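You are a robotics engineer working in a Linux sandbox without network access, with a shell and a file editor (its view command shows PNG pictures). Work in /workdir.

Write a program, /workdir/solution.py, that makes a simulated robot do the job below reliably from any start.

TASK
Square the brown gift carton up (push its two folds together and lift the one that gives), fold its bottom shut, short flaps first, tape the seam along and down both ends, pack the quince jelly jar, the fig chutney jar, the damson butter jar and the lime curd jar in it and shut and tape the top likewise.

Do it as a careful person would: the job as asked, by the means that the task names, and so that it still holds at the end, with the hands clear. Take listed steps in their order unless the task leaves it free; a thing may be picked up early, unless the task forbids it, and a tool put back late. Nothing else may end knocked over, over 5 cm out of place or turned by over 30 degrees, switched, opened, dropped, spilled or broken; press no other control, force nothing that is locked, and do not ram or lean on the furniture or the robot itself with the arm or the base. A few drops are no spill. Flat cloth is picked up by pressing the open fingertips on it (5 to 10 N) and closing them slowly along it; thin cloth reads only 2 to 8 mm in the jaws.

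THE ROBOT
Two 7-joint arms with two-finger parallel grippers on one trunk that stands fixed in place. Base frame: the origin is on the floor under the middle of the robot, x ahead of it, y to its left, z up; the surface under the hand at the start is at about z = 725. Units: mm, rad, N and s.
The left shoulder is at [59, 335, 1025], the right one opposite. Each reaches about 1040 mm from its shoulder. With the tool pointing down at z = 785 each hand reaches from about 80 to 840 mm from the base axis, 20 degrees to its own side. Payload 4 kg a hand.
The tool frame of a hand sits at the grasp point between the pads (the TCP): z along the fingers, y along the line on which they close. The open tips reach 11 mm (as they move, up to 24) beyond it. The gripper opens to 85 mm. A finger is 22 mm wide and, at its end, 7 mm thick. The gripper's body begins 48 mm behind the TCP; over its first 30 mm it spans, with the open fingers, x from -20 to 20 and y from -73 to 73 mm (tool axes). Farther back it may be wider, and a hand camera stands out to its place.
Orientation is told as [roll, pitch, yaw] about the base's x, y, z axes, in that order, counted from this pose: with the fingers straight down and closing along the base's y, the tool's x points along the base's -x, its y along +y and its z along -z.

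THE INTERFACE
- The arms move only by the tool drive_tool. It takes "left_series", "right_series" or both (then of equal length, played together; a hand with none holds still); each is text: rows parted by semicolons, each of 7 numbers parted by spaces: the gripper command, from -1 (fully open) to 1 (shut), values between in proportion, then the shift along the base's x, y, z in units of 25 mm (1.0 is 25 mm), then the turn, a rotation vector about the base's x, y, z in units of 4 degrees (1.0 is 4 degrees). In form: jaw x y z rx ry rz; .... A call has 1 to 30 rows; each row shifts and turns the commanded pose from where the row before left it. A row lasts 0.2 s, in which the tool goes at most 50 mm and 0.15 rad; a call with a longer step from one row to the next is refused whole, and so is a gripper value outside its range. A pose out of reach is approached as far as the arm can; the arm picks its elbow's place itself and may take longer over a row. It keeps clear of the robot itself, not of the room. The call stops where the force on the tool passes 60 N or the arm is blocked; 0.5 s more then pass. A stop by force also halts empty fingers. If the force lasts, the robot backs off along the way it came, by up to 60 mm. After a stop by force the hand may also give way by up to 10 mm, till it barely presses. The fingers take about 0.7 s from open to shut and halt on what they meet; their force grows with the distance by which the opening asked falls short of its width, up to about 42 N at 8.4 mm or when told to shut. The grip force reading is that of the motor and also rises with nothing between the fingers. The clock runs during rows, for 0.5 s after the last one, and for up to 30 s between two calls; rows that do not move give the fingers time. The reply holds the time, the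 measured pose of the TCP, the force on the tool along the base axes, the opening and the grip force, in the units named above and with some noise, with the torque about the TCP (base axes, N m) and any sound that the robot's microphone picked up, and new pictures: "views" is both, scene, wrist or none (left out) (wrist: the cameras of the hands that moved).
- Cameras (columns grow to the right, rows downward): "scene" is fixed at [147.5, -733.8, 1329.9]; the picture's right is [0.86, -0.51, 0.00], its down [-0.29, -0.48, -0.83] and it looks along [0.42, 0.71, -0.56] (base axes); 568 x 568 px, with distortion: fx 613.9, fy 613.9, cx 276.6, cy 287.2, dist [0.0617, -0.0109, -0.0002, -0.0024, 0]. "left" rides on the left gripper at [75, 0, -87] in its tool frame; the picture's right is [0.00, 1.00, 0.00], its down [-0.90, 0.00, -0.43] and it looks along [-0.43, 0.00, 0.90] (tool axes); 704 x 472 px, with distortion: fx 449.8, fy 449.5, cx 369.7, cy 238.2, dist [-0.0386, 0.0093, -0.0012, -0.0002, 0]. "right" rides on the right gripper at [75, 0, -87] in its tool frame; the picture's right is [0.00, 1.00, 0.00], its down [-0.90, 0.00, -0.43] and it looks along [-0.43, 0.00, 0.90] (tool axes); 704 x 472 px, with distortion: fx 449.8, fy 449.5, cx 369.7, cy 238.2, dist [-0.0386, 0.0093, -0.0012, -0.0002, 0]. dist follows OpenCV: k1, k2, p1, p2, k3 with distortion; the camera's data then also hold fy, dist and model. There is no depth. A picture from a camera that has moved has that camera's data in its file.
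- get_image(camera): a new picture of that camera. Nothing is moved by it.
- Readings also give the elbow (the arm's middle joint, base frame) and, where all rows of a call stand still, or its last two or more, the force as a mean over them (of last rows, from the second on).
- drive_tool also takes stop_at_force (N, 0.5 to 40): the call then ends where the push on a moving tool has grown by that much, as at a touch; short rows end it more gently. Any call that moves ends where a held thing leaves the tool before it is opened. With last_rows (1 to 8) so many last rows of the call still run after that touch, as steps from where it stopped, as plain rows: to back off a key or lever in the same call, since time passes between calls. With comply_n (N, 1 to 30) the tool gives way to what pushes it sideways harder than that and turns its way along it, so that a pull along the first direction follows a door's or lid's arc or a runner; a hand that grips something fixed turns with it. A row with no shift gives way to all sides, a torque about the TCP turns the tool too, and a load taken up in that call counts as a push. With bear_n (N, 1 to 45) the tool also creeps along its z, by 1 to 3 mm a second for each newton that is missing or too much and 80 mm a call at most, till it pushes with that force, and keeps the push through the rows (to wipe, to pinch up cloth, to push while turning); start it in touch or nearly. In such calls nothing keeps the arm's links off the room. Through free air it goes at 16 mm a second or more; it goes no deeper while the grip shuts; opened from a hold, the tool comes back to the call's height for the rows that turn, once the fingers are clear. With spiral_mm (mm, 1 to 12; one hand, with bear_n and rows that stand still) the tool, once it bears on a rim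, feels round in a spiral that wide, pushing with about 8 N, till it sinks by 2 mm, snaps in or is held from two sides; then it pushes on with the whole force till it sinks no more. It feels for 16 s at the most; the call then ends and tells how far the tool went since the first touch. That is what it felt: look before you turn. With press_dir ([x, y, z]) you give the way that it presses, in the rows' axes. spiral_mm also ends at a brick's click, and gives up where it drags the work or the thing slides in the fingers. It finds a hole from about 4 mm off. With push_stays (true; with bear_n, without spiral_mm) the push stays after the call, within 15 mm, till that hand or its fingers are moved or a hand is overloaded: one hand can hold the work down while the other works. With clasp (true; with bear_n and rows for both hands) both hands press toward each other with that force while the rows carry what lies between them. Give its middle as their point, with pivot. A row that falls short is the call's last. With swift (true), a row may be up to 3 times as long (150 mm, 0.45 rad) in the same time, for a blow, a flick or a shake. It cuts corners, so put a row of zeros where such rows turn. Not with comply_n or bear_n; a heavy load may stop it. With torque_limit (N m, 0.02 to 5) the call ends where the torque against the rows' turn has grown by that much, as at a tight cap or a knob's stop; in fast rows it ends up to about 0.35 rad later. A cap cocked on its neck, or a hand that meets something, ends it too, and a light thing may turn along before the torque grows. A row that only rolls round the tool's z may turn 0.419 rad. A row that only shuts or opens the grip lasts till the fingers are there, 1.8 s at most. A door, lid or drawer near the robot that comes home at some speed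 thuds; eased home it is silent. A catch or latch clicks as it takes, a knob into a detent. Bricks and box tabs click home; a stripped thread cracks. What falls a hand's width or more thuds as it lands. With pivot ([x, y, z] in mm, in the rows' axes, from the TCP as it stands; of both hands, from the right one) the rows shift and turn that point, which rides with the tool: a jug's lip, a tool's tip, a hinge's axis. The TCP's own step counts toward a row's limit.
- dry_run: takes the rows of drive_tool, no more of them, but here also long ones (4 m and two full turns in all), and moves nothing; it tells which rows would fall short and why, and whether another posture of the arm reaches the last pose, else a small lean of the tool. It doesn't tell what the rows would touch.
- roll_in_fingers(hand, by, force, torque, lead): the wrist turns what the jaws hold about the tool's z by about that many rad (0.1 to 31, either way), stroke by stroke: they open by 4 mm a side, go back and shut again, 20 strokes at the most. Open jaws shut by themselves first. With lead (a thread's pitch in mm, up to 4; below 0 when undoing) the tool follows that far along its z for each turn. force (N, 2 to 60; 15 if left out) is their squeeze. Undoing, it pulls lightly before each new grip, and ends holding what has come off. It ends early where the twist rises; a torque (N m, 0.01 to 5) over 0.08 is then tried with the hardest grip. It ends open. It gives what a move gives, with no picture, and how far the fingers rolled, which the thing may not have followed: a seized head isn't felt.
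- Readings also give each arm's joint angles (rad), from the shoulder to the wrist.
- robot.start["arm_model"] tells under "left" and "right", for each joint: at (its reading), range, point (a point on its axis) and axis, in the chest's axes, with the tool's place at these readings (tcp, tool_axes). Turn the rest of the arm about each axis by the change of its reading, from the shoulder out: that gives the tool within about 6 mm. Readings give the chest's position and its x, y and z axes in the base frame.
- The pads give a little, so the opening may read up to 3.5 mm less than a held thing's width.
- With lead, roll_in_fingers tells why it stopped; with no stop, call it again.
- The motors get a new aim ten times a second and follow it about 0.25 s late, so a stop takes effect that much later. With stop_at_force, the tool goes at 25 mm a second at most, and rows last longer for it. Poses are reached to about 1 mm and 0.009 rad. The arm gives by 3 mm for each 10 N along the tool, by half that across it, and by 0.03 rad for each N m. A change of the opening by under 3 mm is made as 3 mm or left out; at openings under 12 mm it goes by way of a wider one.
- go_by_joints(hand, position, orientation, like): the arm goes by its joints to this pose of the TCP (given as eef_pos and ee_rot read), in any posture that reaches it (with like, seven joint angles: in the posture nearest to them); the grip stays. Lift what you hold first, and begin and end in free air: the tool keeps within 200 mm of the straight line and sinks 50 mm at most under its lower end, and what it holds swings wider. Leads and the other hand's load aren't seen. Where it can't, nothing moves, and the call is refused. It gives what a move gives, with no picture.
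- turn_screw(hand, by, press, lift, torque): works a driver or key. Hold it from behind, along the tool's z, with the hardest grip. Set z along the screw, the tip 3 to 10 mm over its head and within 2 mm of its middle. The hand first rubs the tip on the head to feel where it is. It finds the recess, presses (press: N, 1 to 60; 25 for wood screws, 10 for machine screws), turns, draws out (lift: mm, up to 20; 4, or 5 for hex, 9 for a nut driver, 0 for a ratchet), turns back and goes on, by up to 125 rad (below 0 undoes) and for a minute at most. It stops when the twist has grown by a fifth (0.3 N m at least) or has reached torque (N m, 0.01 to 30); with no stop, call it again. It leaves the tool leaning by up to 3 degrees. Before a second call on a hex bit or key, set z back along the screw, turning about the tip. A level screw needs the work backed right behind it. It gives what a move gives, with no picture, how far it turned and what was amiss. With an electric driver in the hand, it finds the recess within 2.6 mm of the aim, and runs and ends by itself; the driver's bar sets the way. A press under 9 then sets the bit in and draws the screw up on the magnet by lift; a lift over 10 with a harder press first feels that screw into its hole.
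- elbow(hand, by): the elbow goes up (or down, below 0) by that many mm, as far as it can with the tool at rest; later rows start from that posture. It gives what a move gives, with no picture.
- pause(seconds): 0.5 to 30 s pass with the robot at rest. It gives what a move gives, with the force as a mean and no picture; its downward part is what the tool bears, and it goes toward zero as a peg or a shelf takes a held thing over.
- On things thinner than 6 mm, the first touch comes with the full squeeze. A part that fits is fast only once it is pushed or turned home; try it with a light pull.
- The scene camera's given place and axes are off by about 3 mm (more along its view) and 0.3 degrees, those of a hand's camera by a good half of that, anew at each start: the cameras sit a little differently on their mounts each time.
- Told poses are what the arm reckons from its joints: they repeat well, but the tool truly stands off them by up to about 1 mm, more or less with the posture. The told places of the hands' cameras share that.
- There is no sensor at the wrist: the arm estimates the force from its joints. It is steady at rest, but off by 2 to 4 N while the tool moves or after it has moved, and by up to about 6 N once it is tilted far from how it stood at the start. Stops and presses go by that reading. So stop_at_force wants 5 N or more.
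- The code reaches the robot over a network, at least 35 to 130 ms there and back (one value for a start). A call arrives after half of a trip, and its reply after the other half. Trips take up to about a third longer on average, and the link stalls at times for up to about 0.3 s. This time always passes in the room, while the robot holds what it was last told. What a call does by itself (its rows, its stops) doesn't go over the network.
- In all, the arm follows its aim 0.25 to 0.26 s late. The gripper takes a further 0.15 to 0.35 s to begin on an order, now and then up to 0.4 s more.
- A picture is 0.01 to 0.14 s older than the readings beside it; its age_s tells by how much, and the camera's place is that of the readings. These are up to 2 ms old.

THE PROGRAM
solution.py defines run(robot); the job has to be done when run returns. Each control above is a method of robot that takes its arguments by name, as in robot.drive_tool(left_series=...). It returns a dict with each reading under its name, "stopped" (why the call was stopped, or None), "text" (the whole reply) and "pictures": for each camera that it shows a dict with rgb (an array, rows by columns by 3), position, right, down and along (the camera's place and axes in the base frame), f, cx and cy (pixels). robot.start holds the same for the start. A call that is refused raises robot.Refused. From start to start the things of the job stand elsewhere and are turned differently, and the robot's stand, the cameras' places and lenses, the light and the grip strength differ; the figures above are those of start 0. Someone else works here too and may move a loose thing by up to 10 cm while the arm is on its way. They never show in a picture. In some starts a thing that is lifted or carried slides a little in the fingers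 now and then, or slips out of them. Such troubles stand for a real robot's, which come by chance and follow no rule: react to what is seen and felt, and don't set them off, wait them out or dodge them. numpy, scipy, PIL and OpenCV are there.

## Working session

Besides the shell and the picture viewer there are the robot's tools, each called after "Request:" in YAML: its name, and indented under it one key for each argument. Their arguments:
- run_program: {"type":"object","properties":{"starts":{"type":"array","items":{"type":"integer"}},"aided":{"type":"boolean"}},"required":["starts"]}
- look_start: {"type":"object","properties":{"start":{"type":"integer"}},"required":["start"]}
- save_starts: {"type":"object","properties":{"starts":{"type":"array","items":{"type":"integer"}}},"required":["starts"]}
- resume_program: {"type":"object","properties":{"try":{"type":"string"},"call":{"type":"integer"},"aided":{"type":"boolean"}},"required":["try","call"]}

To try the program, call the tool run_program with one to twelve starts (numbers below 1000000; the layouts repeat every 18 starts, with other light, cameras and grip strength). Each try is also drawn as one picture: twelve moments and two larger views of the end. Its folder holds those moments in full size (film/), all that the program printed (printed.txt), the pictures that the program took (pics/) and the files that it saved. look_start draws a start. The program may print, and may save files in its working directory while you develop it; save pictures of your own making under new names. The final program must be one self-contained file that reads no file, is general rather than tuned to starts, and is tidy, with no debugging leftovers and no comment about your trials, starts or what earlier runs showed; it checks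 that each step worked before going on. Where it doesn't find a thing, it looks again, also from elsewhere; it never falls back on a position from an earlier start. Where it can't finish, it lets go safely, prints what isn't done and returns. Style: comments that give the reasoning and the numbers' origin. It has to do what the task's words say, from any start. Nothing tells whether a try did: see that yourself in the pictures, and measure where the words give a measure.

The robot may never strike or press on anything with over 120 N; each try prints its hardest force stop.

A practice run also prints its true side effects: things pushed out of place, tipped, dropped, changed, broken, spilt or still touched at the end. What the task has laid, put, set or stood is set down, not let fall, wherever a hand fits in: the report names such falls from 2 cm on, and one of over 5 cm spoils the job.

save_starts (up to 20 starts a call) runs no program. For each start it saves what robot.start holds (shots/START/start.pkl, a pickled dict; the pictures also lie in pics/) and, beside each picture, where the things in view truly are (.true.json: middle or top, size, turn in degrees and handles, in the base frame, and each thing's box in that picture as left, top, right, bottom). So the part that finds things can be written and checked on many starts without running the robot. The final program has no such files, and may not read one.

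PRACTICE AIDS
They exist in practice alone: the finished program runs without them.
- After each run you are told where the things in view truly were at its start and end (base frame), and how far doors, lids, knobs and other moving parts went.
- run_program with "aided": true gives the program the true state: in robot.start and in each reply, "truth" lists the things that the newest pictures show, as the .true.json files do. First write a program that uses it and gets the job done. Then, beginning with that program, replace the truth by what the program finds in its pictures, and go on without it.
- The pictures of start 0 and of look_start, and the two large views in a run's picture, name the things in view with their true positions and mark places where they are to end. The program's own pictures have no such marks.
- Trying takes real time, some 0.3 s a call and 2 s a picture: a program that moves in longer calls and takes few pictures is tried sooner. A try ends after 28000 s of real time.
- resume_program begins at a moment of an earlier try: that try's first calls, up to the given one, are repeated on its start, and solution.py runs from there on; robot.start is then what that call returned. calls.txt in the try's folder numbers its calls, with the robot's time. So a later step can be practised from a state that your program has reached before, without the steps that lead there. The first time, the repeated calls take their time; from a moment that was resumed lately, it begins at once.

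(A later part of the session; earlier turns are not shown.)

Request:
run_program:
  starts: [25,26,27,28,29,31,32,34,35]
  aided: true

```text
start 25: the program ran to its end; ended at 1072 s after 445 calls; force stops 0; side effects: none; picture: runs/056_start25/film.png
truly, at the start (base frame, mm): brown gift carton middle [465.0, -88.0, 727.0], turned -115.0 degrees; quince jelly jar middle [514.0, 143.0, 760.0], turned 64.0 degrees; brown gift carton inside top [427.0, -70.0, 798.0], turned -115.0 degrees; fig chutney jar middle [535.0, 227.0, 760.0], turned 73.0 degrees; damson butter jar middle [427.0, 165.0, 760.0], turned 82.0 degrees; lime curd jar middle [448.0, 249.0, 760.0], turned 91.0 degrees; brown gift carton back wall middle [405.0, -215.0, 736.0], turned to 178.0 degrees (shut 90.0, open 0.0); brown gift carton left wall middle [476.0, -65.0, 733.0], turned to 2.0 degrees (shut 90.0, open 0.0); brown gift carton back bottom flap middle [329.0, -179.0, 736.0], turned to 0.0 degrees (shut 90.0, open 0.0); brown gift carton back top flap middle [481.0, -250.0, 736.0], turned to 0.0 degrees (shut 90.0, open 0.0); brown gift carton right wall middle [394.0, -237.0, 729.0], turned to 2.0 degrees (shut 90.0, open 0.0); brown gift carton left bottom flap middle [403.0, -31.0, 733.0], turned to 0.0 degrees (shut 90.0, open 0.0); brown gift carton left top flap middle [548.0, -100.0, 733.0], turned to 0.0 degrees (shut 90.0, open 0.0); brown gift carton front bottom flap middle [389.0, -52.0, 727.0], turned to 0.0 degrees (shut 90.0, open 0.0); brown gift carton front top flap middle [541.0, -124.0, 727.0], turned to 0.0 degrees (shut 90.0, open 0.0); yellow jar tray middle [481.0, 196.0, 731.0], turned 76.0 degrees
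truly, at the end (base frame, mm): brown gift carton middle [469.0, -270.0, 775.0], turned 179.0 degrees; lime curd jar middle [420.0, -198.0, 763.0], turned 91.0 degrees; brown gift carton front top flap middle [469.0, -234.0, 823.0], turned to 90.3 degrees (shut 90.0, open 0.0); red tape gun middle [538.0, -397.0, 754.0], turned -26.0 degrees; brown gift carton left top flap middle [528.0, -201.0, 819.0], turned to 90.0 degrees (shut 90.0, open 0.0); yellow jar tray middle [481.0, 196.0, 731.0], turned 76.0 degrees; brown gift carton right top flap middle [405.0, -196.0, 819.0], turned to 90.0 degrees (shut 90.0, open 0.0); brown gift carton back top flap middle [464.0, -162.0, 823.0], turned to 90.3 degrees (shut 90.0, open 0.0); brown gift carton left wall middle [563.0, -200.0, 775.0], turned to 87.3 degrees (shut 90.0, open 0.0); brown gift carton right wall middle [370.0, -197.0, 775.0], turned to 87.3 degrees (shut 90.0, open 0.0); brown gift carton back wall middle [464.0, -126.0, 775.0], turned to 92.7 degrees (shut 90.0, open 0.0)
truly, parts that move: brown gift carton back wall turns from 90 (shut) to 0 (open) degrees: 178 at the start, 45 to 178 on the way, 92.7 at the end; brown gift carton left wall turns from 90 (shut) to 0 (open) degrees: 2 at the start, 2 to 135 on the way, 87.3 at the end; brown gift carton back bottom flap turns from 90 (shut) to 0 (open) degrees: 0 at the start, -3.4 to 90.3 on the way, 90 at the end; brown gift carton back top flap turns from 90 (shut) to 0 (open) degrees: 0 at the start, -64.3 to 90.3 on the way, 90.3 at the end; brown gift carton right wall turns from 90 (shut) to 0 (open) degrees: 2 at the start, 2 to 135 on the way, 87.3 at the end; brown gift carton left bottom flap turns from 90 (shut) to 0 (open) degrees: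 0 at the start, 0 to 99.1 on the way, 89.7 at the end; brown gift carton left top flap turns from 90 (shut) to 0 (open) degrees: 0 at the start, 0 to 100.8 on the way, 90 at the end; brown gift carton front bottom flap turns from 90 (shut) to 0 (open) degrees: 0 at the start, -1.5 to 90.6 on the way, 90 at the end
The carton is packed, shut and taped.

start 26: the program ran to its end; ended at 1066 s after 455 calls; force stops 0; side effects: none; picture: runs/056_start26/film.png
truly, at the start (base frame, mm): brown gift carton middle [473.0, -199.0, 727.0], turned -79.0 degrees; quince jelly jar middle [465.0, 157.0, 760.0], turned -118.0 degrees; brown gift carton inside top [432.0, -207.0, 798.0], turned -79.0 degrees; fig chutney jar middle [442.0, 74.0, 760.0], turned -109.0 degrees; damson butter jar middle [552.0, 132.0, 760.0], turned -100.0 degrees; lime curd jar middle [529.0, 50.0, 760.0], turned -91.0 degrees; brown gift carton left wall middle [469.0, -175.0, 733.0], turned to 2.0 degrees (shut 90.0, open 0.0); brown gift carton left top flap middle [547.0, -160.0, 733.0], turned to 0.0 degrees (shut 90.0, open 0.0); brown gift carton front top flap middle [556.0, -184.0, 727.0], turned to 0.0 degrees (shut 90.0, open 0.0); brown gift carton left bottom flap middle [390.0, -189.0, 733.0], turned to 0.0 degrees (shut 90.0, open 0.0); brown gift carton back wall middle [499.0, -337.0, 736.0], turned to 178.0 degrees (shut 90.0, open 0.0); brown gift carton front bottom flap middle [391.0, -215.0, 727.0], turned to 0.0 degrees (shut 90.0, open 0.0); brown gift carton back top flap middle [581.0, -322.0, 736.0], turned to 0.0 degrees (shut 90.0, open 0.0); yellow jar tray middle [497.0, 103.0, 731.0], turned -106.0 degrees; brown gift carton back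 bottom flap middle [417.0, -352.0, 736.0], turned to 0.0 degrees (shut 90.0, open 0.0); parcel leaflet middle [768.0, -193.0, 858.0], turned -98.0 degrees
truly, at the end (base frame, mm): brown gift carton middle [466.0, -273.0, 775.0], turned 179.0 degrees; lime curd jar middle [419.0, -201.0, 763.0], turned -91.0 degrees; brown gift carton front top flap middle [466.0, -237.0, 823.0], turned to 90.3 degrees (shut 90.0, open 0.0); brown gift carton left top flap middle [525.0, -203.0, 819.0], turned to 90.0 degrees (shut 90.0, open 0.0); brown gift carton right top flap middle [402.0, -199.0, 819.0], turned to 90.0 degrees (shut 90.0, open 0.0); yellow jar tray middle [497.0, 103.0, 731.0], turned -106.0 degrees; red tape gun middle [438.0, -576.0, 754.0], turned -18.0 degrees; brown gift carton back top flap middle [461.0, -165.0, 823.0], turned to 90.3 degrees (shut 90.0, open 0.0); brown gift carton left wall middle [560.0, -202.0, 775.0], turned to 87.3 degrees (shut 90.0, open 0.0); brown gift carton right wall middle [367.0, -200.0, 775.0], turned to 87.3 degrees (shut 90.0, open 0.0); brown gift carton back wall middle [461.0, -129.0, 775.0], turned to 92.7 degrees (shut 90.0, open 0.0); teal shorts middle [610.0, 363.0, 761.0], its own corners (two of the hem, then the upper outer ends) [[571.0, 315.0, 730.0], [681.0, 335.0, 730.0], [698.0, 312.0, 754.0], [568.0, 272.0, 734.0]], the middle of its top edge [696.0, 355.0, 774.0], 20% lying open; brown gift carton back bottom flap middle [461.0, -165.0, 727.0], turned to 90.0 degrees (shut 90.0, open 0.0); shallow washing tub middle [620.0, 365.0, 743.0], turned 0.0 degrees
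truly, parts that move: brown gift carton left wall turns from 90 (shut) to 0 (open) degrees: 2 at the start, 2 to 135 on the way, 87.3 at the end; brown gift carton left top flap turns from 90 (shut) to 0 (open) degrees: 0 at the start, 0 to 100.4 on the way, 90 at the end; brown gift carton front top flap turns from 90 (shut) to 0 (open) degrees: 0 at the start, -66.1 to 90.6 on the way, 90.3 at the end; brown gift carton left bottom flap turns from 90 (shut) to 0 (open) degrees: 0 at the start, 0 to 98.7 on the way, 89.7 at the end; brown gift carton back wall turns from 90 (shut) to 0 (open) degrees: 178 at the start, 45 to 178 on the way, 92.7 at the end; brown gift carton front bottom flap turns from 90 (shut) to 0 (open) degrees: 0 at the start, -1.5 to 90.6 on the way, 90 at the end; brown gift carton back top flap turns from 90 (shut) to 0 (open) degrees: 0 at the start, -64.3 to 90.3 on the way, 90.3 at the end; brown gift carton back bottom flap turns from 90 (shut) to 0 (open) degrees: 0 at the start, -2.9 to 90.3 on the way, 90 at the end
The carton is packed, shut and taped.

start 27: the program ran to its end; ended at 1222 s after 515 calls; force stops 0; side effects: none; picture: runs/056_start27/film.png
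truly, at the start (base frame, mm): brown gift carton middle [506.0, -110.0, 727.0], turned -73.0 degrees; quince jelly jar middle [556.0, 177.0, 760.0], turned -100.0 degrees; brown gift carton inside top [466.0, -122.0, 798.0], turned -73.0 degrees; fig chutney jar middle [559.0, 91.0, 760.0], turned -91.0 degrees; damson butter jar middle [646.0, 179.0, 760.0], turned -82.0 degrees; lime curd jar middle [649.0, 93.0, 760.0], turned -73.0 degrees; brown gift carton left bottom flap middle [422.0, -109.0, 733.0], turned to 0.0 degrees (shut 90.0, open 0.0); brown gift carton front bottom flap middle [426.0, -134.0, 727.0], turned to 0.0 degrees (shut 90.0, open 0.0); brown gift carton left wall middle [499.0, -86.0, 733.0], turned to 2.0 degrees (shut 90.0, open 0.0); yellow jar tray middle [602.0, 135.0, 731.0], turned -88.0 degrees; brown gift carton back bottom flap middle [466.0, -268.0, 736.0], turned to 0.0 degrees (shut 90.0, open 0.0); brown gift carton back wall middle [546.0, -244.0, 736.0], turned to 178.0 degrees (shut 90.0, open 0.0); brown gift carton left top flap middle [575.0, -63.0, 733.0], turned to 0.0 degrees (shut 90.0, open 0.0); brown gift carton right bottom flap middle [477.0, -291.0, 729.0], turned to -0.0 degrees (shut 90.0, open 0.0); brown gift carton front top flap middle [586.0, -86.0, 727.0], turned to 0.0 degrees (shut 90.0, open 0.0); brown gift carton right wall middle [553.0, -268.0, 729.0], turned to 2.0 degrees (shut 90.0, open 0.0)
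truly, at the end (base frame, mm): brown gift carton middle [470.0, -272.0, 775.0], turned 180.0 degrees; lime curd jar middle [420.0, -202.0, 763.0], turned -73.0 degrees; brown gift carton front top flap middle [470.0, -236.0, 823.0], turned to 90.3 degrees (shut 90.0, open 0.0); red tape gun middle [510.0, -463.0, 754.0], turned 9.0 degrees; brown gift carton left top flap middle [528.0, -202.0, 819.0], turned to 89.9 degrees (shut 90.0, open 0.0); brown gift carton right top flap middle [406.0, -198.0, 819.0], turned to 89.9 degrees (shut 90.0, open 0.0); brown gift carton back top flap middle [464.0, -164.0, 823.0], turned to 90.3 degrees (shut 90.0, open 0.0); yellow jar tray middle [602.0, 135.0, 731.0], turned -88.0 degrees; brown gift carton left wall middle [564.0, -200.0, 775.0], turned to 87.3 degrees (shut 90.0, open 0.0); brown gift carton right wall middle [370.0, -200.0, 775.0], turned to 87.3 degrees (shut 90.0, open 0.0); brown gift carton back wall middle [464.0, -128.0, 775.0], turned to 92.7 degrees (shut 90.0, open 0.0); brown gift carton back bottom flap middle [464.0, -164.0, 727.0], turned to 90.0 degrees (shut 90.0, open 0.0)
truly, parts that move: brown gift carton left bottom flap turns from 90 (shut) to 0 (open) degrees: 0 at the start, 0 to 99 on the way, 89.7 at the end; brown gift carton front bottom flap turns from 90 (shut) to 0 (open) degrees: 0 at the start, -1.5 to 90.6 on the way, 90 at the end; brown gift carton left wall turns from 90 (shut) to 0 (open) degrees: 2 at the start, 2 to 135 on the way, 87.3 at the end; brown gift carton back bottom flap turns from 90 (shut) to 0 (open) degrees: 0 at the start, -3.5 to 90.3 on the way, 90 at the end; brown gift carton back wall turns from 90 (shut) to 0 (open) degrees: 178 at the start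, 45 to 178 on the way, 92.7 at the end; brown gift carton left top flap turns from 90 (shut) to 0 (open) degrees: 0 at the start, 0 to 98.9 on the way, 89.9 at the end; brown gift carton right bottom flap turns from 90 (shut) to 0 (open) degrees: -0 at the start, -6.4 to 99.3 on the way, 89.7 at the end; brown gift carton front top flap turns from 90 (shut) to 0 (open) degrees: 0 at the start, -65.9 to 90.6 on the way, 90.3 at the end
shut and tape the bottom: what was carried left the hand
pack the quince jelly jar: the quince jelly jar is not to be seen
The carton is packed, shut and taped.

start 28: the program ran to its end; ended at 1117 s after 466 calls; force stops 0; side effects: none; picture: runs/056_start28/film.png
truly, at the start (base frame, mm): brown gift carton middle [510.0, -167.0, 727.0], turned -97.0 degrees; quince jelly jar middle [477.0, 79.0, 760.0], turned 90.0 degrees; brown gift carton inside top [468.0, -162.0, 798.0], turned -97.0 degrees; fig chutney jar middle [459.0, 164.0, 760.0], turned 99.0 degrees; damson butter jar middle [389.0, 61.0, 760.0], turned 108.0 degrees; lime curd jar middle [371.0, 145.0, 760.0], turned 117.0 degrees; yellow jar tray middle [424.0, 112.0, 731.0], turned 102.0 degrees; brown gift carton back wall middle [494.0, -306.0, 736.0], turned to 178.0 degrees (shut 90.0, open 0.0); brown gift carton left wall middle [513.0, -142.0, 733.0], turned to 2.0 degrees (shut 90.0, open 0.0); brown gift carton back bottom flap middle [410.0, -296.0, 736.0], turned to 0.0 degrees (shut 90.0, open 0.0); brown gift carton left bottom flap middle [433.0, -133.0, 733.0], turned to 0.0 degrees (shut 90.0, open 0.0); brown gift carton back top flap middle [577.0, -316.0, 736.0], turned to 0.0 degrees (shut 90.0, open 0.0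); teal shorts middle [660.0, 363.0, 761.0], its own corners (two of the hem, then the upper outer ends) [[621.0, 315.0, 730.0], [731.0, 335.0, 730.0], [748.0, 312.0, 754.0], [618.0, 272.0, 734.0]], the middle of its top edge [746.0, 355.0, 774.0], 20% lying open; brown gift carton front bottom flap middle [426.0, -157.0, 727.0], turned to 0.0 degrees (shut 90.0, open 0.0); brown gift carton left top flap middle [592.0, -151.0, 733.0], turned to 0.0 degrees (shut 90.0, open 0.0); brown gift carton front top flap middle [593.0, -177.0, 727.0], turned to 0.0 degrees (shut 90.0, open 0.0)
truly, at the end (base frame, mm): brown gift carton middle [473.0, -271.0, 775.0], turned 179.0 degrees; lime curd jar middle [426.0, -199.0, 763.0], turned 118.0 degrees; brown gift carton front top flap middle [474.0, -236.0, 823.0], turned to 90.3 degrees (shut 90.0, open 0.0); brown gift carton left top flap middle [532.0, -202.0, 819.0], turned to 90.0 degrees (shut 90.0, open 0.0); red tape gun middle [461.0, -570.0, 754.0], turned 14.0 degrees; yellow jar tray middle [424.0, 112.0, 731.0], turned 102.0 degrees; brown gift carton right top flap middle [410.0, -197.0, 819.0], turned to 90.0 degrees (shut 90.0, open 0.0); brown gift carton back top flap middle [468.0, -163.0, 823.0], turned to 90.3 degrees (shut 90.0, open 0.0); brown gift carton left wall middle [568.0, -200.0, 775.0], turned to 87.3 degrees (shut 90.0, open 0.0); brown gift carton right wall middle [374.0, -198.0, 775.0], turned to 87.3 degrees (shut 90.0, open 0.0); brown gift carton back wall middle [468.0, -128.0, 775.0], turned to 92.7 degrees (shut 90.0, open 0.0); teal shorts middle [660.0, 363.0, 761.0], its own corners (two of the hem, then the upper outer ends) [[621.0, 315.0, 730.0], [731.0, 335.0, 730.0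], [748.0, 312.0, 754.0], [618.0, 272.0, 734.0]], the middle of its top edge [746.0, 355.0, 774.0], 20% lying open; brown gift carton back bottom flap middle [468.0, -163.0, 727.0], turned to 90.0 degrees (shut 90.0, open 0.0)
truly, parts that move: brown gift carton back wall turns from 90 (shut) to 0 (open) degrees: 178 at the start, 45 to 178 on the way, 92.7 at the end; brown gift carton left wall turns from 90 (shut) to 0 (open) degrees: 2 at the start, 2 to 135 on the way, 87.3 at the end; brown gift carton back bottom flap turns from 90 (shut) to 0 (open) degrees: 0 at the start, -9.2 to 90.3 on the way, 90 at the end; brown gift carton left bottom flap turns from 90 (shut) to 0 (open) degrees: 0 at the start, 0 to 100.1 on the way, 89.7 at the end; brown gift carton back top flap turns from 90 (shut) to 0 (open) degrees: 0 at the start, -64.9 to 90.3 on the way, 90.3 at the end; brown gift carton front bottom flap turns from 90 (shut) to 0 (open) degrees: 0 at the start, -1.5 to 90.6 on the way, 90 at the end; brown gift carton left top flap turns from 90 (shut) to 0 (open) degrees: 0 at the start, 0 to 100.2 on the way, 90 at the end; brown gift carton front top flap turns from 90 (shut) to 0 (open) degrees: 0 at the start, -65.9 to 90.6 on the way, 90.3 at the end
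find the tray and the tape gun: the right hand did not get to its aim
find the tray and the tape gun: the right hand did not get to its aim
The carton is packed, shut and taped.

start 29: the program ran to its end; ended at 1090 s after 452 calls; force stops 0; side effects: none; picture: runs/056_start29/film.png
truly, at the start (base frame, mm): brown gift carton middle [502.0, -130.0, 727.0], turned -106.0 degrees; quince jelly jar middle [518.0, 156.0, 760.0], turned -74.0 degrees; brown gift carton inside top [461.0, -118.0, 798.0], turned -106.0 degrees; fig chutney jar middle [559.0, 80.0, 760.0], turned -65.0 degrees; damson butter jar middle [598.0, 198.0, 760.0], turned -56.0 degrees; lime curd jar middle [638.0, 123.0, 760.0], turned -47.0 degrees; brown gift carton back wall middle [464.0, -265.0, 736.0], turned to 178.0 degrees (shut 90.0, open 0.0); brown gift carton back top flap middle [545.0, -287.0, 736.0], turned to 0.0 degrees (shut 90.0, open 0.0); brown gift carton right wall middle [458.0, -289.0, 729.0], turned to 2.0 degrees (shut 90.0, open 0.0); brown gift carton right top flap middle [535.0, -310.0, 729.0], turned to -0.0 degrees (shut 90.0, open 0.0); brown gift carton back bottom flap middle [384.0, -242.0, 736.0], turned to 0.0 degrees (shut 90.0, open 0.0); brown gift carton right bottom flap middle [381.0, -267.0, 729.0], turned to -0.0 degrees (shut 90.0, open 0.0); brown gift carton left wall middle [509.0, -106.0, 733.0], turned to 2.0 degrees (shut 90.0, open 0.0); brown gift carton front top flap middle [583.0, -152.0, 727.0], turned to 0.0 degrees (shut 90.0, open 0.0); brown gift carton left top flap middle [586.0, -127.0, 733.0], turned to 0.0 degrees (shut 90.0, open 0.0); yellow jar tray middle [578.0, 139.0, 731.0], turned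 -62.0 degrees
truly, at the end (base frame, mm): brown gift carton middle [465.0, -273.0, 775.0], turned 179.0 degrees; lime curd jar middle [416.0, -202.0, 763.0], turned -47.0 degrees; brown gift carton front top flap middle [465.0, -237.0, 823.0], turned to 90.3 degrees (shut 90.0, open 0.0); red tape gun middle [470.0, -518.0, 754.0], turned -15.0 degrees; brown gift carton left top flap middle [524.0, -203.0, 819.0], turned to 89.9 degrees (shut 90.0, open 0.0); brown gift carton right top flap middle [401.0, -199.0, 819.0], turned to 90.0 degrees (shut 90.0, open 0.0); brown gift carton back top flap middle [460.0, -165.0, 823.0], turned to 90.3 degrees (shut 90.0, open 0.0); yellow jar tray middle [578.0, 139.0, 731.0], turned -62.0 degrees; brown gift carton left wall middle [559.0, -202.0, 775.0], turned to 87.3 degrees (shut 90.0, open 0.0); brown gift carton right wall middle [366.0, -200.0, 775.0], turned to 87.3 degrees (shut 90.0, open 0.0); brown gift carton back wall middle [460.0, -129.0, 775.0], turned to 92.7 degrees (shut 90.0, open 0.0); brown gift carton back bottom flap middle [460.0, -165.0, 727.0], turned to 90.0 degrees (shut 90.0, open 0.0)
truly, parts that move: brown gift carton back wall turns from 90 (shut) to 0 (open) degrees: 178 at the start, 45 to 178 on the way, 92.7 at the end; brown gift carton back top flap turns from 90 (shut) to 0 (open) degrees: 0 at the start, -65 to 90.3 on the way, 90.3 at the end; brown gift carton right wall turns from 90 (shut) to 0 (open) degrees: 2 at the start, 2 to 135 on the way, 87.3 at the end; brown gift carton right top flap turns from 90 (shut) to 0 (open) degrees: -0 at the start, -0 to 97.4 on the way, 90 at the end; brown gift carton back bottom flap turns from 90 (shut) to 0 (open) degrees: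 0 at the start, -3.6 to 90.3 on the way, 90 at the end; brown gift carton right bottom flap turns from 90 (shut) to 0 (open) degrees: -0 at the start, -8.4 to 99.8 on the way, 89.7 at the end; brown gift carton left wall turns from 90 (shut) to 0 (open) degrees: 2 at the start, 2 to 135 on the way, 87.3 at the end; brown gift carton front top flap turns from 90 (shut) to 0 (open) degrees: 0 at the start, -66.6 to 90.5 on the way, 90.3 at the end
The carton is packed, shut and taped.

start 31: the program ran to its end; ended at 652 s after 309 calls; force stops 0; side effects: pc gun was pushed out of place; picture: runs/056_start31/film.png
truly, at the start (base frame, mm): brown gift carton middle [535.0, -37.0, 727.0], turned -84.0 degrees; quince jelly jar middle [429.0, 274.0, 760.0], turned -110.0 degrees; brown gift carton inside top [493.0, -41.0, 798.0], turned -84.0 degrees; fig chutney jar middle [417.0, 189.0, 760.0], turned -101.0 degrees; damson butter jar middle [518.0, 261.0, 760.0], turned -92.0 degrees; lime curd jar middle [506.0, 176.0, 760.0], turned -83.0 degrees; brown gift carton left bottom flap middle [453.0, -20.0, 733.0], turned to 0.0 degrees (shut 90.0, open 0.0); brown gift carton front bottom flap middle [452.0, -45.0, 727.0], turned to 0.0 degrees (shut 90.0, open 0.0); brown gift carton left wall middle [533.0, -12.0, 733.0], turned to 2.0 degrees (shut 90.0, open 0.0); yellow jar tray middle [468.0, 225.0, 731.0], turned -98.0 degrees; brown gift carton back bottom flap middle [466.0, -185.0, 736.0], turned to 0.0 degrees (shut 90.0, open 0.0); teal shorts middle [660.0, 513.0, 761.0], its own corners (two of the hem, then the upper outer ends) [[621.0, 465.0, 730.0], [731.0, 485.0, 730.0], [748.0, 462.0, 754.0], [618.0, 422.0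, 734.0]], the middle of its top edge [746.0, 505.0, 774.0], 20% lying open; brown gift carton back wall middle [549.0, -176.0, 736.0], turned to 178.0 degrees (shut 90.0, open 0.0); brown gift carton left top flap middle [612.0, -4.0, 733.0], turned to 0.0 degrees (shut 90.0, open 0.0); brown gift carton front top flap middle [618.0, -29.0, 727.0], turned to 0.0 degrees (shut 90.0, open 0.0); shallow washing tub middle [670.0, 515.0, 743.0], turned 0.0 degrees
truly, at the end (base frame, mm): brown gift carton middle [428.0, -264.0, 844.0], turned -2.0 degrees; quince jelly jar middle [429.0, 274.0, 760.0], turned -110.0 degrees; brown gift carton inside top [431.0, -192.0, 886.0], turned -2.0 degrees; fig chutney jar middle [417.0, 189.0, 760.0], turned -101.0 degrees; damson butter jar middle [518.0, 261.0, 760.0], turned -92.0 degrees; lime curd jar middle [506.0, 176.0, 760.0], turned -83.0 degrees; brown gift carton front bottom flap middle [429.0, -235.0, 914.0], turned to 52.3 degrees (shut 90.0, open 0.0); brown gift carton back bottom flap middle [437.0, -149.0, 914.0], turned to 52.4 degrees (shut 90.0, open 0.0); brown gift carton left bottom flap middle [372.0, -191.0, 889.0], turned to 88.3 degrees (shut 90.0, open 0.0); brown gift carton right bottom flap middle [495.0, -193.0, 889.0], turned to 88.3 degrees (shut 90.0, open 0.0); brown gift carton left wall middle [337.0, -188.0, 844.0], turned to 88.1 degrees (shut 90.0, open 0.0); brown gift carton back wall middle [438.0, -120.0, 844.0], turned to 91.9 degrees (shut 90.0, open 0.0); brown gift carton right wall middle [530.0, -196.0, 844.0], turned to 88.1 degrees (shut 90.0, open 0.0); brown gift carton left top flap middle [337.0, -188.0, 764.0], turned to -0.0 degrees (shut 90.0, open 0.0); brown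 gift carton front top flap middle [428.0, -263.0, 760.0], turned to 0.8 degrees (shut 90.0, open 0.0); brown gift carton back top flap middle [438.0, -121.0, 760.0], turned to 1.5 degrees (shut 90.0, open 0.0)
truly, parts that move: brown gift carton left bottom flap turns from 90 (shut) to 0 (open) degrees: 0 at the start, 0 to 99.8 on the way, 88.3 at the end; brown gift carton front bottom flap turns from 90 (shut) to 0 (open) degrees: 0 at the start, -1.5 to 90.6 on the way, 52.3 at the end; brown gift carton left wall turns from 90 (shut) to 0 (open) degrees: 2 at the start, 2 to 135 on the way, 88.1 at the end; brown gift carton back bottom flap turns from 90 (shut) to 0 (open) degrees: 0 at the start, -3.6 to 90.3 on the way, 52.4 at the end; brown gift carton back wall turns from 90 (shut) to 0 (open) degrees: 178 at the start, 45 to 178 on the way, 91.9 at the end; brown gift carton left top flap turns from 90 (shut) to 0 (open) degrees: 0 at the start, 0 to 0 on the way, -0 at the end; brown gift carton front top flap turns from 90 (shut) to 0 (open) degrees: 0 at the start, 0 to 2.5 on the way, 0.8 at the end; brown gift carton right wall turns from 90 (shut) to 0 (open) degrees: 2 at the start, 2 to 135 on the way, 88.1 at the end
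square the carton up: a finger came down on something beside the fold
square the carton up: a finger came down on something beside the fold
square the carton up: a finger came down on something beside the fold
shut and tape the bottom: the right hand did not get to its aim
shut and tape the bottom: the right hand did not get to its aim
shut and tape the bottom: the right hand did not get to its aim
shut and tape the bottom: the right hand did not get to its aim
Not done: shut and tape the bottom; turn the carton over; spread its top flaps; pack the quince jelly jar; pack the fig chutney jar; pack the damson butter jar; pack the lime curd jar; shut and tape the top

start 32: the program ran to its end; ended at 65 s after 37 calls; force stops 0; side effects: none; picture: runs/056_start32/film.png
truly, at the start (base frame, mm): brown gift carton middle [498.0, -177.0, 727.0], turned -99.0 degrees; quince jelly jar middle [485.0, 128.0, 760.0], turned -90.0 degrees; brown gift carton inside top [456.0, -171.0, 798.0], turned -99.0 degrees; fig chutney jar middle [503.0, 44.0, 760.0], turned -81.0 degrees; damson butter jar middle [573.0, 147.0, 760.0], turned -72.0 degrees; lime curd jar middle [591.0, 63.0, 760.0], turned -63.0 degrees; yellow jar tray middle [538.0, 95.0, 731.0], turned -78.0 degrees; brown gift carton back wall middle [476.0, -315.0, 736.0], turned to 178.0 degrees (shut 90.0, open 0.0); brown gift carton left wall middle [502.0, -152.0, 733.0], turned to 2.0 degrees (shut 90.0, open 0.0); brown gift carton left top flap middle [581.0, -165.0, 733.0], turned to 0.0 degrees (shut 90.0, open 0.0); brown gift carton back top flap middle [558.0, -329.0, 736.0], turned to 0.0 degrees (shut 90.0, open 0.0); brown gift carton left bottom flap middle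 [423.0, -140.0, 733.0], turned to 0.0 degrees (shut 90.0, open 0.0); brown gift carton front top flap middle [581.0, -191.0, 727.0], turned to 0.0 degrees (shut 90.0, open 0.0); brown gift carton back bottom flap middle [393.0, -302.0, 736.0], turned to 0.0 degrees (shut 90.0, open 0.0); brown gift carton front bottom flap middle [415.0, -164.0, 727.0], turned to 0.0 degrees (shut 90.0, open 0.0); teal shorts middle [710.0, 413.0, 761.0], its own corners (two of the hem, then the upper outer ends) [[671.0, 365.0, 730.0], [781.0, 385.0, 730.0], [798.0, 362.0, 754.0], [668.0, 322.0, 734.0]], the middle of its top edge [796.0, 405.0, 774.0], 20% lying open
truly, at the end (base frame, mm): brown gift carton middle [498.0, -177.0, 727.0], turned -99.0 degrees; quince jelly jar middle [485.0, 128.0, 760.0], turned -90.0 degrees; brown gift carton inside top [456.0, -171.0, 798.0], turned -99.0 degrees; fig chutney jar middle [503.0, 44.0, 760.0], turned -81.0 degrees; damson butter jar middle [573.0, 147.0, 760.0], turned -72.0 degrees; lime curd jar middle [591.0, 63.0, 760.0], turned -63.0 degrees; red tape gun middle [520.0, -514.0, 754.0], turned -3.0 degrees; brown gift carton right top flap middle [550.0, -353.0, 729.0], turned to -0.0 degrees (shut 90.0, open 0.0); brown gift carton back top flap middle [558.0, -329.0, 736.0], turned to 0.0 degrees (shut 90.0, open 0.0); brown gift carton right wall middle [472.0, -340.0, 729.0], turned to 2.0 degrees (shut 90.0, open 0.0); yellow jar tray middle [538.0, 95.0, 731.0], turned -78.0 degrees; brown gift carton back wall middle [476.0, -315.0, 736.0], turned to 178.0 degrees (shut 90.0, open 0.0); brown gift carton right bottom flap middle [393.0, -327.0, 729.0], turned to -0.0 degrees (shut 90.0, open 0.0); brown gift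 carton back bottom flap middle [393.0, -302.0, 736.0], turned to 0.0 degrees (shut 90.0, open 0.0)
truly, parts that move: brown gift carton back wall turns from 90 (shut) to 0 (open) degrees: 178 at the start, 178 to 178 on the way, 178 at the end; brown gift carton left wall turns from 90 (shut) to 0 (open) degrees: 2 at the start, 2 to 2 on the way, 2 at the end; brown gift carton left top flap turns from 90 (shut) to 0 (open) degrees: 0 at the start, 0 to 0 on the way, 0 at the end; brown gift carton back top flap turns from 90 (shut) to 0 (open) degrees: 0 at the start, 0 to 0 on the way, 0 at the end; brown gift carton left bottom flap turns from 90 (shut) to 0 (open) degrees: 0 at the start, 0 to 0 on the way, 0 at the end; brown gift carton front top flap turns from 90 (shut) to 0 (open) degrees: 0 at the start, 0 to 0 on the way, 0 at the end; brown gift carton back bottom flap turns from 90 (shut) to 0 (open) degrees: 0 at the start, 0 to 0 on the way, 0 at the end; brown gift carton front bottom flap turns from 90 (shut) to 0 (open) degrees: 0 at the start, 0 to 0 on the way, 0 at the end
find the tray and the tape gun: the right hand did not get to its aim
find the tray and the tape gun: the right hand did not get to its aim
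find the tray and the tape gun: the right hand did not get to its aim
find the tray and the tape gun: the right hand did not get to its aim
Not done: find the tray and the tape gun; square the carton up; stand it bottom up; shut and tape the bottom; turn the carton over; spread its top flaps; pack the quince jelly jar; pack the fig chutney jar; pack the damson butter jar; pack the lime curd jar; shut and tape the top

start 34: the program ran to its end; ended at 644 s after 288 calls; force stops 0; side effects: none; picture: runs/056_start34/film.png
truly, at the start (base frame, mm): brown gift carton middle [530.0, -128.0, 727.0], turned -87.0 degrees; quince jelly jar middle [549.0, 172.0, 760.0], turned -97.0 degrees; brown gift carton inside top [487.0, -130.0, 798.0], turned -87.0 degrees; fig chutney jar middle [556.0, 86.0, 760.0], turned -88.0 degrees; damson butter jar middle [638.0, 180.0, 760.0], turned -79.0 degrees; lime curd jar middle [646.0, 94.0, 760.0], turned -70.0 degrees; brown gift carton back bottom flap middle [452.0, -271.0, 736.0], turned to 0.0 degrees (shut 90.0, open 0.0); brown gift carton back wall middle [536.0, -268.0, 736.0], turned to 178.0 degrees (shut 90.0, open 0.0); brown gift carton back top flap middle [620.0, -264.0, 736.0], turned to 0.0 degrees (shut 90.0, open 0.0); brown gift carton front bottom flap middle [446.0, -131.0, 727.0], turned to 0.0 degrees (shut 90.0, open 0.0); brown gift carton left bottom flap middle [449.0, -106.0, 733.0], turned to 0.0 degrees (shut 90.0, open 0.0); brown gift carton left wall middle [528.0, -103.0, 733.0], turned to 2.0 degrees (shut 90.0, open 0.0); brown gift carton front top flap middle [613.0, -124.0, 727.0], turned to 0.0 degrees (shut 90.0, open 0.0); brown gift carton left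 top flap middle [608.0, -99.0, 733.0], turned to 0.0 degrees (shut 90.0, open 0.0); red tape gun middle [468.0, -471.0, 754.0], turned 5.0 degrees; yellow jar tray middle [597.0, 133.0, 731.0], turned -85.0 degrees
truly, at the end (base frame, mm): brown gift carton middle [438.0, -263.0, 844.0], turned -3.0 degrees; quince jelly jar middle [549.0, 172.0, 760.0], turned -97.0 degrees; fig chutney jar middle [556.0, 86.0, 760.0], turned -88.0 degrees; damson butter jar middle [638.0, 180.0, 760.0], turned -79.0 degrees; lime curd jar middle [646.0, 94.0, 760.0], turned -70.0 degrees; brown gift carton front bottom flap middle [439.0, -235.0, 914.0], turned to 52.4 degrees (shut 90.0, open 0.0); brown gift carton back bottom flap middle [449.0, -148.0, 914.0], turned to 52.5 degrees (shut 90.0, open 0.0); brown gift carton left bottom flap middle [383.0, -189.0, 889.0], turned to 88.3 degrees (shut 90.0, open 0.0); brown gift carton right bottom flap middle [505.0, -194.0, 889.0], turned to 88.3 degrees (shut 90.0, open 0.0); brown gift carton left wall middle [347.0, -186.0, 844.0], turned to 88.1 degrees (shut 90.0, open 0.0); brown gift carton back wall middle [450.0, -120.0, 844.0], turned to 91.9 degrees (shut 90.0, open 0.0); brown gift carton right wall middle [541.0, -197.0, 844.0], turned to 88.1 degrees (shut 90.0, open 0.0); brown gift carton left top flap middle [347.0, -186.0, 764.0], turned to -0.0 degrees (shut 90.0, open 0.0); brown gift carton front top flap middle [438.0, -263.0, 760.0], turned to 1.1 degrees (shut 90.0, open 0.0); brown gift carton back top flap middle [450.0, -121.0, 760.0], turned to 1.8 degrees (shut 90.0, open 0.0); brown gift carton right top flap middle [541.0, -197.0, 764.0], turned to -0.0 degrees (shut 90.0, open 0.0)
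truly, parts that move: brown gift carton back bottom flap turns from 90 (shut) to 0 (open) degrees: 0 at the start, -3.9 to 90.3 on the way, 52.5 at the end; brown gift carton back wall turns from 90 (shut) to 0 (open) degrees: 178 at the start, 45 to 178 on the way, 91.9 at the end; brown gift carton back top flap turns from 90 (shut) to 0 (open) degrees: 0 at the start, -0.8 to 1.8 on the way, 1.8 at the end; brown gift carton front bottom flap turns from 90 (shut) to 0 (open) degrees: 0 at the start, -1.4 to 90.6 on the way, 52.4 at the end; brown gift carton left bottom flap turns from 90 (shut) to 0 (open) degrees: 0 at the start, 0 to 98.2 on the way, 88.3 at the end; brown gift carton left wall turns from 90 (shut) to 0 (open) degrees: 2 at the start, 2 to 135 on the way, 88.1 at the end; brown gift carton front top flap turns from 90 (shut) to 0 (open) degrees: 0 at the start, 0 to 2.9 on the way, 1.1 at the end; brown gift carton left top flap turns from 90 (shut) to 0 (open) degrees: 0 at the start, 0 to 0 on the way, -0 at the end
shut and tape the bottom: the gun is not in the hand as it should be
shut and tape the bottom: the tape gun is not to be seen
shut and tape the bottom: the tape gun is not to be seen
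shut and tape the bottom: what was carried left the hand
Not done: shut and tape the bottom; turn the carton over; spread its top flaps; pack the quince jelly jar; pack the fig chutney jar; pack the damson butter jar; pack the lime curd jar; shut and tape the top

start 35: the program ran to its end; ended at 72 s after 40 calls; force stops 0; side effects: none; picture: runs/056_start35/film.png
truly, at the start (base frame, mm): brown gift carton middle [478.0, -160.0, 727.0], turned -97.0 degrees; quince jelly jar middle [424.0, 155.0, 760.0], turned -123.0 degrees; brown gift carton inside top [436.0, -154.0, 798.0], turned -97.0 degrees; fig chutney jar middle [393.0, 75.0, 760.0], turned -114.0 degrees; damson butter jar middle [508.0, 122.0, 760.0], turned -105.0 degrees; lime curd jar middle [476.0, 42.0, 760.0], turned -96.0 degrees; brown gift carton back wall middle [460.0, -299.0, 736.0], turned to 178.0 degrees (shut 90.0, open 0.0); brown gift carton back top flap middle [543.0, -309.0, 736.0], turned to 0.0 degrees (shut 90.0, open 0.0); brown gift carton left wall middle [481.0, -135.0, 733.0], turned to 2.0 degrees (shut 90.0, open 0.0); brown gift carton back bottom flap middle [377.0, -288.0, 736.0], turned to 0.0 degrees (shut 90.0, open 0.0); brown gift carton front top flap middle [561.0, -171.0, 727.0], turned to 0.0 degrees (shut 90.0, open 0.0); brown gift carton left top flap middle [560.0, -145.0, 733.0], turned to 0.0 degrees (shut 90.0, open 0.0); brown gift carton right bottom flap middle [377.0, -313.0, 729.0], turned to -0.0 degrees (shut 90.0, open 0.0); brown gift carton front bottom flap middle [395.0, -149.0, 727.0], turned to 0.0 degrees (shut 90.0, open 0.0); brown gift carton left bottom flap middle [402.0, -125.0, 733.0], turned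 to 0.0 degrees (shut 90.0, open 0.0); yellow jar tray middle [450.0, 99.0, 731.0], turned -111.0 degrees
truly, at the end (base frame, mm): brown gift carton middle [478.0, -160.0, 727.0], turned -97.0 degrees; quince jelly jar middle [424.0, 155.0, 760.0], turned -123.0 degrees; brown gift carton inside top [436.0, -154.0, 798.0], turned -97.0 degrees; fig chutney jar middle [393.0, 75.0, 760.0], turned -114.0 degrees; damson butter jar middle [508.0, 122.0, 760.0], turned -105.0 degrees; lime curd jar middle [476.0, 42.0, 760.0], turned -96.0 degrees; red tape gun middle [484.0, -568.0, 754.0], turned 10.0 degrees; brown gift carton right top flap middle [536.0, -334.0, 729.0], turned to -0.0 degrees (shut 90.0, open 0.0); yellow jar tray middle [450.0, 99.0, 731.0], turned -111.0 degrees; brown gift carton back top flap middle [543.0, -309.0, 736.0], turned to 0.0 degrees (shut 90.0, open 0.0); brown gift carton right wall middle [456.0, -324.0, 729.0], turned to 2.0 degrees (shut 90.0, open 0.0); brown gift carton back wall middle [460.0, -299.0, 736.0], turned to 178.0 degrees (shut 90.0, open 0.0); brown gift carton right bottom flap middle [377.0, -313.0, 729.0], turned to -0.0 degrees (shut 90.0, open 0.0); brown gift carton back bottom flap middle [377.0, -288.0, 736.0], turned to 0.0 degrees (shut 90.0, open 0.0); parcel leaflet middle [839.0, -294.0, 858.0], turned -72.0 degrees
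truly, parts that move: brown gift carton back wall turns from 90 (shut) to 0 (open) degrees: 178 at the start, 178 to 178 on the way, 178 at the end; brown gift carton back top flap turns from 90 (shut) to 0 (open) degrees: 0 at the start, 0 to 0 on the way, 0 at the end; brown gift carton left wall turns from 90 (shut) to 0 (open) degrees: 2 at the start, 2 to 2 on the way, 2 at the end; brown gift carton back bottom flap turns from 90 (shut) to 0 (open) degrees: 0 at the start, 0 to 0 on the way, 0 at the end; brown gift carton front top flap turns from 90 (shut) to 0 (open) degrees: 0 at the start, 0 to 0 on the way, 0 at the end; brown gift carton left top flap turns from 90 (shut) to 0 (open) degrees: 0 at the start, 0 to 0 on the way, 0 at the end; brown gift carton right bottom flap turns from 90 (shut) to 0 (open) degrees: -0 at the start, -0 to -0 on the way, -0 at the end; brown gift carton front bottom flap turns from 90 (shut) to 0 (open) degrees: 0 at the start, 0 to 0 on the way, 0 at the end
find the tray and the tape gun: the right hand did not get to its aim
find the tray and the tape gun: the right hand did not get to its aim
find the tray and the tape gun: the right hand did not get to its aim
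find the tray and the tape gun: the right hand did not get to its aim
Not done: find the tray and the tape gun; square the carton up; stand it bottom up; shut and tape the bottom; turn the carton over; spread its top flaps; pack the quince jelly jar; pack the fig chutney jar; pack the damson butter jar; pack the lime curd jar; shut and tape the top
```

```bash
cd /workdir/runs; c(){ cut -c1-${1:-210}; }; echo -- 32; sed -n 1,30p 056_start32/log.txt | grep -v find_jar | c 260; sed -n 1,12p 056_start32/joints.txt; echo -- 35;  grep -m3 -E 'gun|short|reach' 056_start35/log.txt | c 260;  echo -- 28;  grep -m8 -E 'gun|short|reach' 056_start28/log.txt | c 260
```

```text
-- 32
== ('survey', None) 0
[1] 2 rest:816 L(491,233,1009) F-0,0,0 w85.1 R*(480,-431,1080) F1,-0,1 w85.1 Ty0.1
[2] 3 rest:816 L(491,233,1009) F0,0,0 w85.1 R*(480,-430,1080) F0,-0,0 w85.1 Ty-0.05
[3] 5 rest:817 L*(450,150,1080) F1,2,1 w85.1 R(480,-430,1080) F-0,-1,1 w85.1 Ty0.01
[4] 10 rest:817 L*(450,151,1080) F1,2,0 w85.1 R(480,-430,1080) F-0,-1,1 w85.1 Ty0.01
[5] 12 survey:835 L*(500,153,1094) F-0,1,2 w85.1 R(480,-430,1080) F-0,0,1 w85.1 Ty-0.01
#1 find_tray [536.3, 95.3, 737.0] 102.3  1.0 0.34 0.3 0.32 1.0 0.27 0.32 0.43 0.98 0.15 0.15 0.0 1.0 0.33 0.31 0.26 0.99 0.18 0.19 0.0 
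[6] 15 survey:836 L(500,153,1094) F-1,2,2 w85.1 R*(554,-519,1046) F-2,0,1 w85.1 Ty-0.38
#2 find_gun [520.4, -511.8, 754.0] -3.0  0.96 0.39 0.33 0.45 ERR [0.4, 2.2, 0.0] 0.0
[7] 17 survey:836 L(500,153,1094) F-1,2,2 w85.1 R*(554,-519,1046) F-2,0,1 w85.1 Ty-0.38 right hand out of reach, approached as far as the arm can: row 1 (row 1: joint 6, 7 at its end (1 is at the shoulder); short by 22.0 mm and 0.0 rad)
== ('let_go', None) 7
[8] 18 let_go:827 L*(500,153,1094) F-1,2,1 w85.1 R(554,-518,1046) F-2,0,1 w85.1 Ty-0.39
[9] 19 let_go:827 L(500,153,1094) F-1,2,1 w85.1 R*(554,-518,1046) F-2,0,1 w85.1 Ty-0.39
== ('survey', None) 9
[10] 21 rest:816 L(500,153,1094) F-1,2,1 w85.1 R*(480,-430,1080) F1,-2,2 w85.1 Ty0.08
[11] 23 rest:816 L(500,153,1094) F-1,2,0 w85.1 R*(480,-430,1080) F-1,-1,-1 w85.1 Ty-0.27
[12] 24 rest:817 L*(450,149,1080) F1,2,1 w85.1 R(481,-430,1080) F-1,0,-1 w85.1 Ty-0.28
[13] 26 rest:817 L*(450,150,1080) F-1,2,-0 w85.1 R(480,-430,1080) F-1,-1,-1 w85.1 Ty-0.37
[14] 27 survey:835 L*(500,154,1094) F-2,1,0 w85.1 R(480,-430,1080) F-2,-1,0 w85.1 Ty-0.28
#3 find_tray [536.5, 96.2, 737.0] 102.3  1.0 0.34 0.3 0.34 1.0 0.31 0.48 0.45 0.99 0.15 0.15 0.0 1.0 0.37 0.32 0.25 0.99 0.19 0.17 0.0 
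[15] 29 survey:836 L(500,154,1094) F-2,2,0 w85.1 R*(553,-518,1046) F-0,-1,1 w85.1 Ty-0.2 right hand out of reach, approached as far as the arm can: row 4 (row 4: joint 6, 7 at its end (1 is at the shoulder); short by 3.0 mm and 0.017 rad)
#4 find_gun [521.2, -511.4, 754.0] -3.0  0.98 0.45 0.39 0.45 ERR [1.2, 2.6, 0.0] 0.0
1 rest:816 -19,28,-49,88,21,74,148 -53,29,-65,79,26,88,170
2 rest:816 -19,28,-49,88,21,74,148 -55,32,-72,79,30,90,166
3 rest:817 -9,23,-51,80,18,85,138 -55,32,-72,79,30,90,166
4 rest:817 -8,23,-50,80,18,85,49 -55,32,-72,79,30,90,166
5 survey:835 -24,28,-56,77,7,78,62 -55,32,-72,79,30,90,166
6 survey:836 -23,28,-56,77,7,78,62 -37,55,-70,43,51,118,175
7 survey:836 -24,28,-56,77,7,78,62 -37,55,-70,43,51,118,175
8 let_go:827 -24,28,-56,77,7,78,62 -37,55,-70,43,51,118,175
9 let_go:827 -24,28,-56,77,7,78,62 -37,55,-70,43,51,118,175
10 rest:816 -23,28,-56,77,7,78,62 -43,45,-76,65,39,112,159
11 rest:816 -24,28,-56,77,7,78,62 -55,33,-74,79,31,91,165
12 rest:817 -29,21,-59,88,2,72,63 -55,33,-74,79,31,91,165
-- 35
#3 find_gun [481.5, -566.7, 754.0] 9.8  0.92 0.39 0.33 0.39 ERR [-2.5, 1.3, 0.0] -0.2
[8] 20 survey:836 L(450,144,1094) F2,2,-1 w85.0 R*(553,-519,1045) F1,-1,1 w85.0 Ty0.15 right hand out of reach, approached as far as the arm can: row 1 (row 1: joint 6, 7 at its end (1 is at the shoulder); short by 25.0 mm and 0.0 rad)
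#6 find_gun [481.5, -566.8, 754.0] 10.0  0.92 0.39 0.38 0.33 ERR [-2.5, 1.2, 0.0] -0.0
-- 28
#3 find_gun [461.9, -567.5, 754.0] 14.5  0.91 0.34 0.57 0.32 ERR [1.9, 2.5, 0.0] -0.5
[8] 18 survey:836 L(428,156,1095) F-1,-0,0 w85.1 R*(553,-519,1045) F-1,0,2 w85.1 Ty-0.26 right hand out of reach, approached as far as the arm can: row 1 (row 1: joint 6, 7 at its end (1 is at the shoulder); short by 26.0 mm and 0.017 rad)
#6 find_gun [462.0, -566.9, 754.0] 14.4  0.9 0.36 0.54 0.32 ERR [2.0, 3.1, 0.0] -0.6
[18] 35 survey:836 L(427,156,1094) F0,-0,3 w85.1 R*(554,-519,1046) F0,2,-1 w85.1 Ty0.17 right hand out of reach, approached as far as the arm can: row 1 (row 1: joint 6, 7 at its end (1 is at the shoulder); short by 26.0 mm and 0.0 rad)
[27] 50 survey:836 L(427,157,1094) F0,1,2 w85.1 R*(552,-518,1047) F1,-0,-0 w85.1 Ty0.15 right hand out of reach, approached as far as the arm can: row 4 (row 4: joint 6, 7 at its end (1 is at the shoulder); short by 4.0 mm and 0.017 rad)
#9 find_gun [461.9, -567.6, 754.0] 14.4  0.91 0.37 0.36 0.35 ERR [1.9, 2.4, 0.0] -0.6
[28] 52 survey:836 L(427,157,1094) F-0,-0,3 w85.1 R*(545,-532,1046) F2,-0,-0 w85.1 Ty0.39 right hand out of reach, approached as far as the arm can: row 1 (row 1: joint 6, 7 at its end (1 is at the shoulder); short by 9.0 mm and 0.0 rad)
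#10 find_gun [461.6, -568.3, 754.0] 14.3  0.93 0.35 0.41 0.34 ERR [1.6, 1.7, 0.0] -0.7
```

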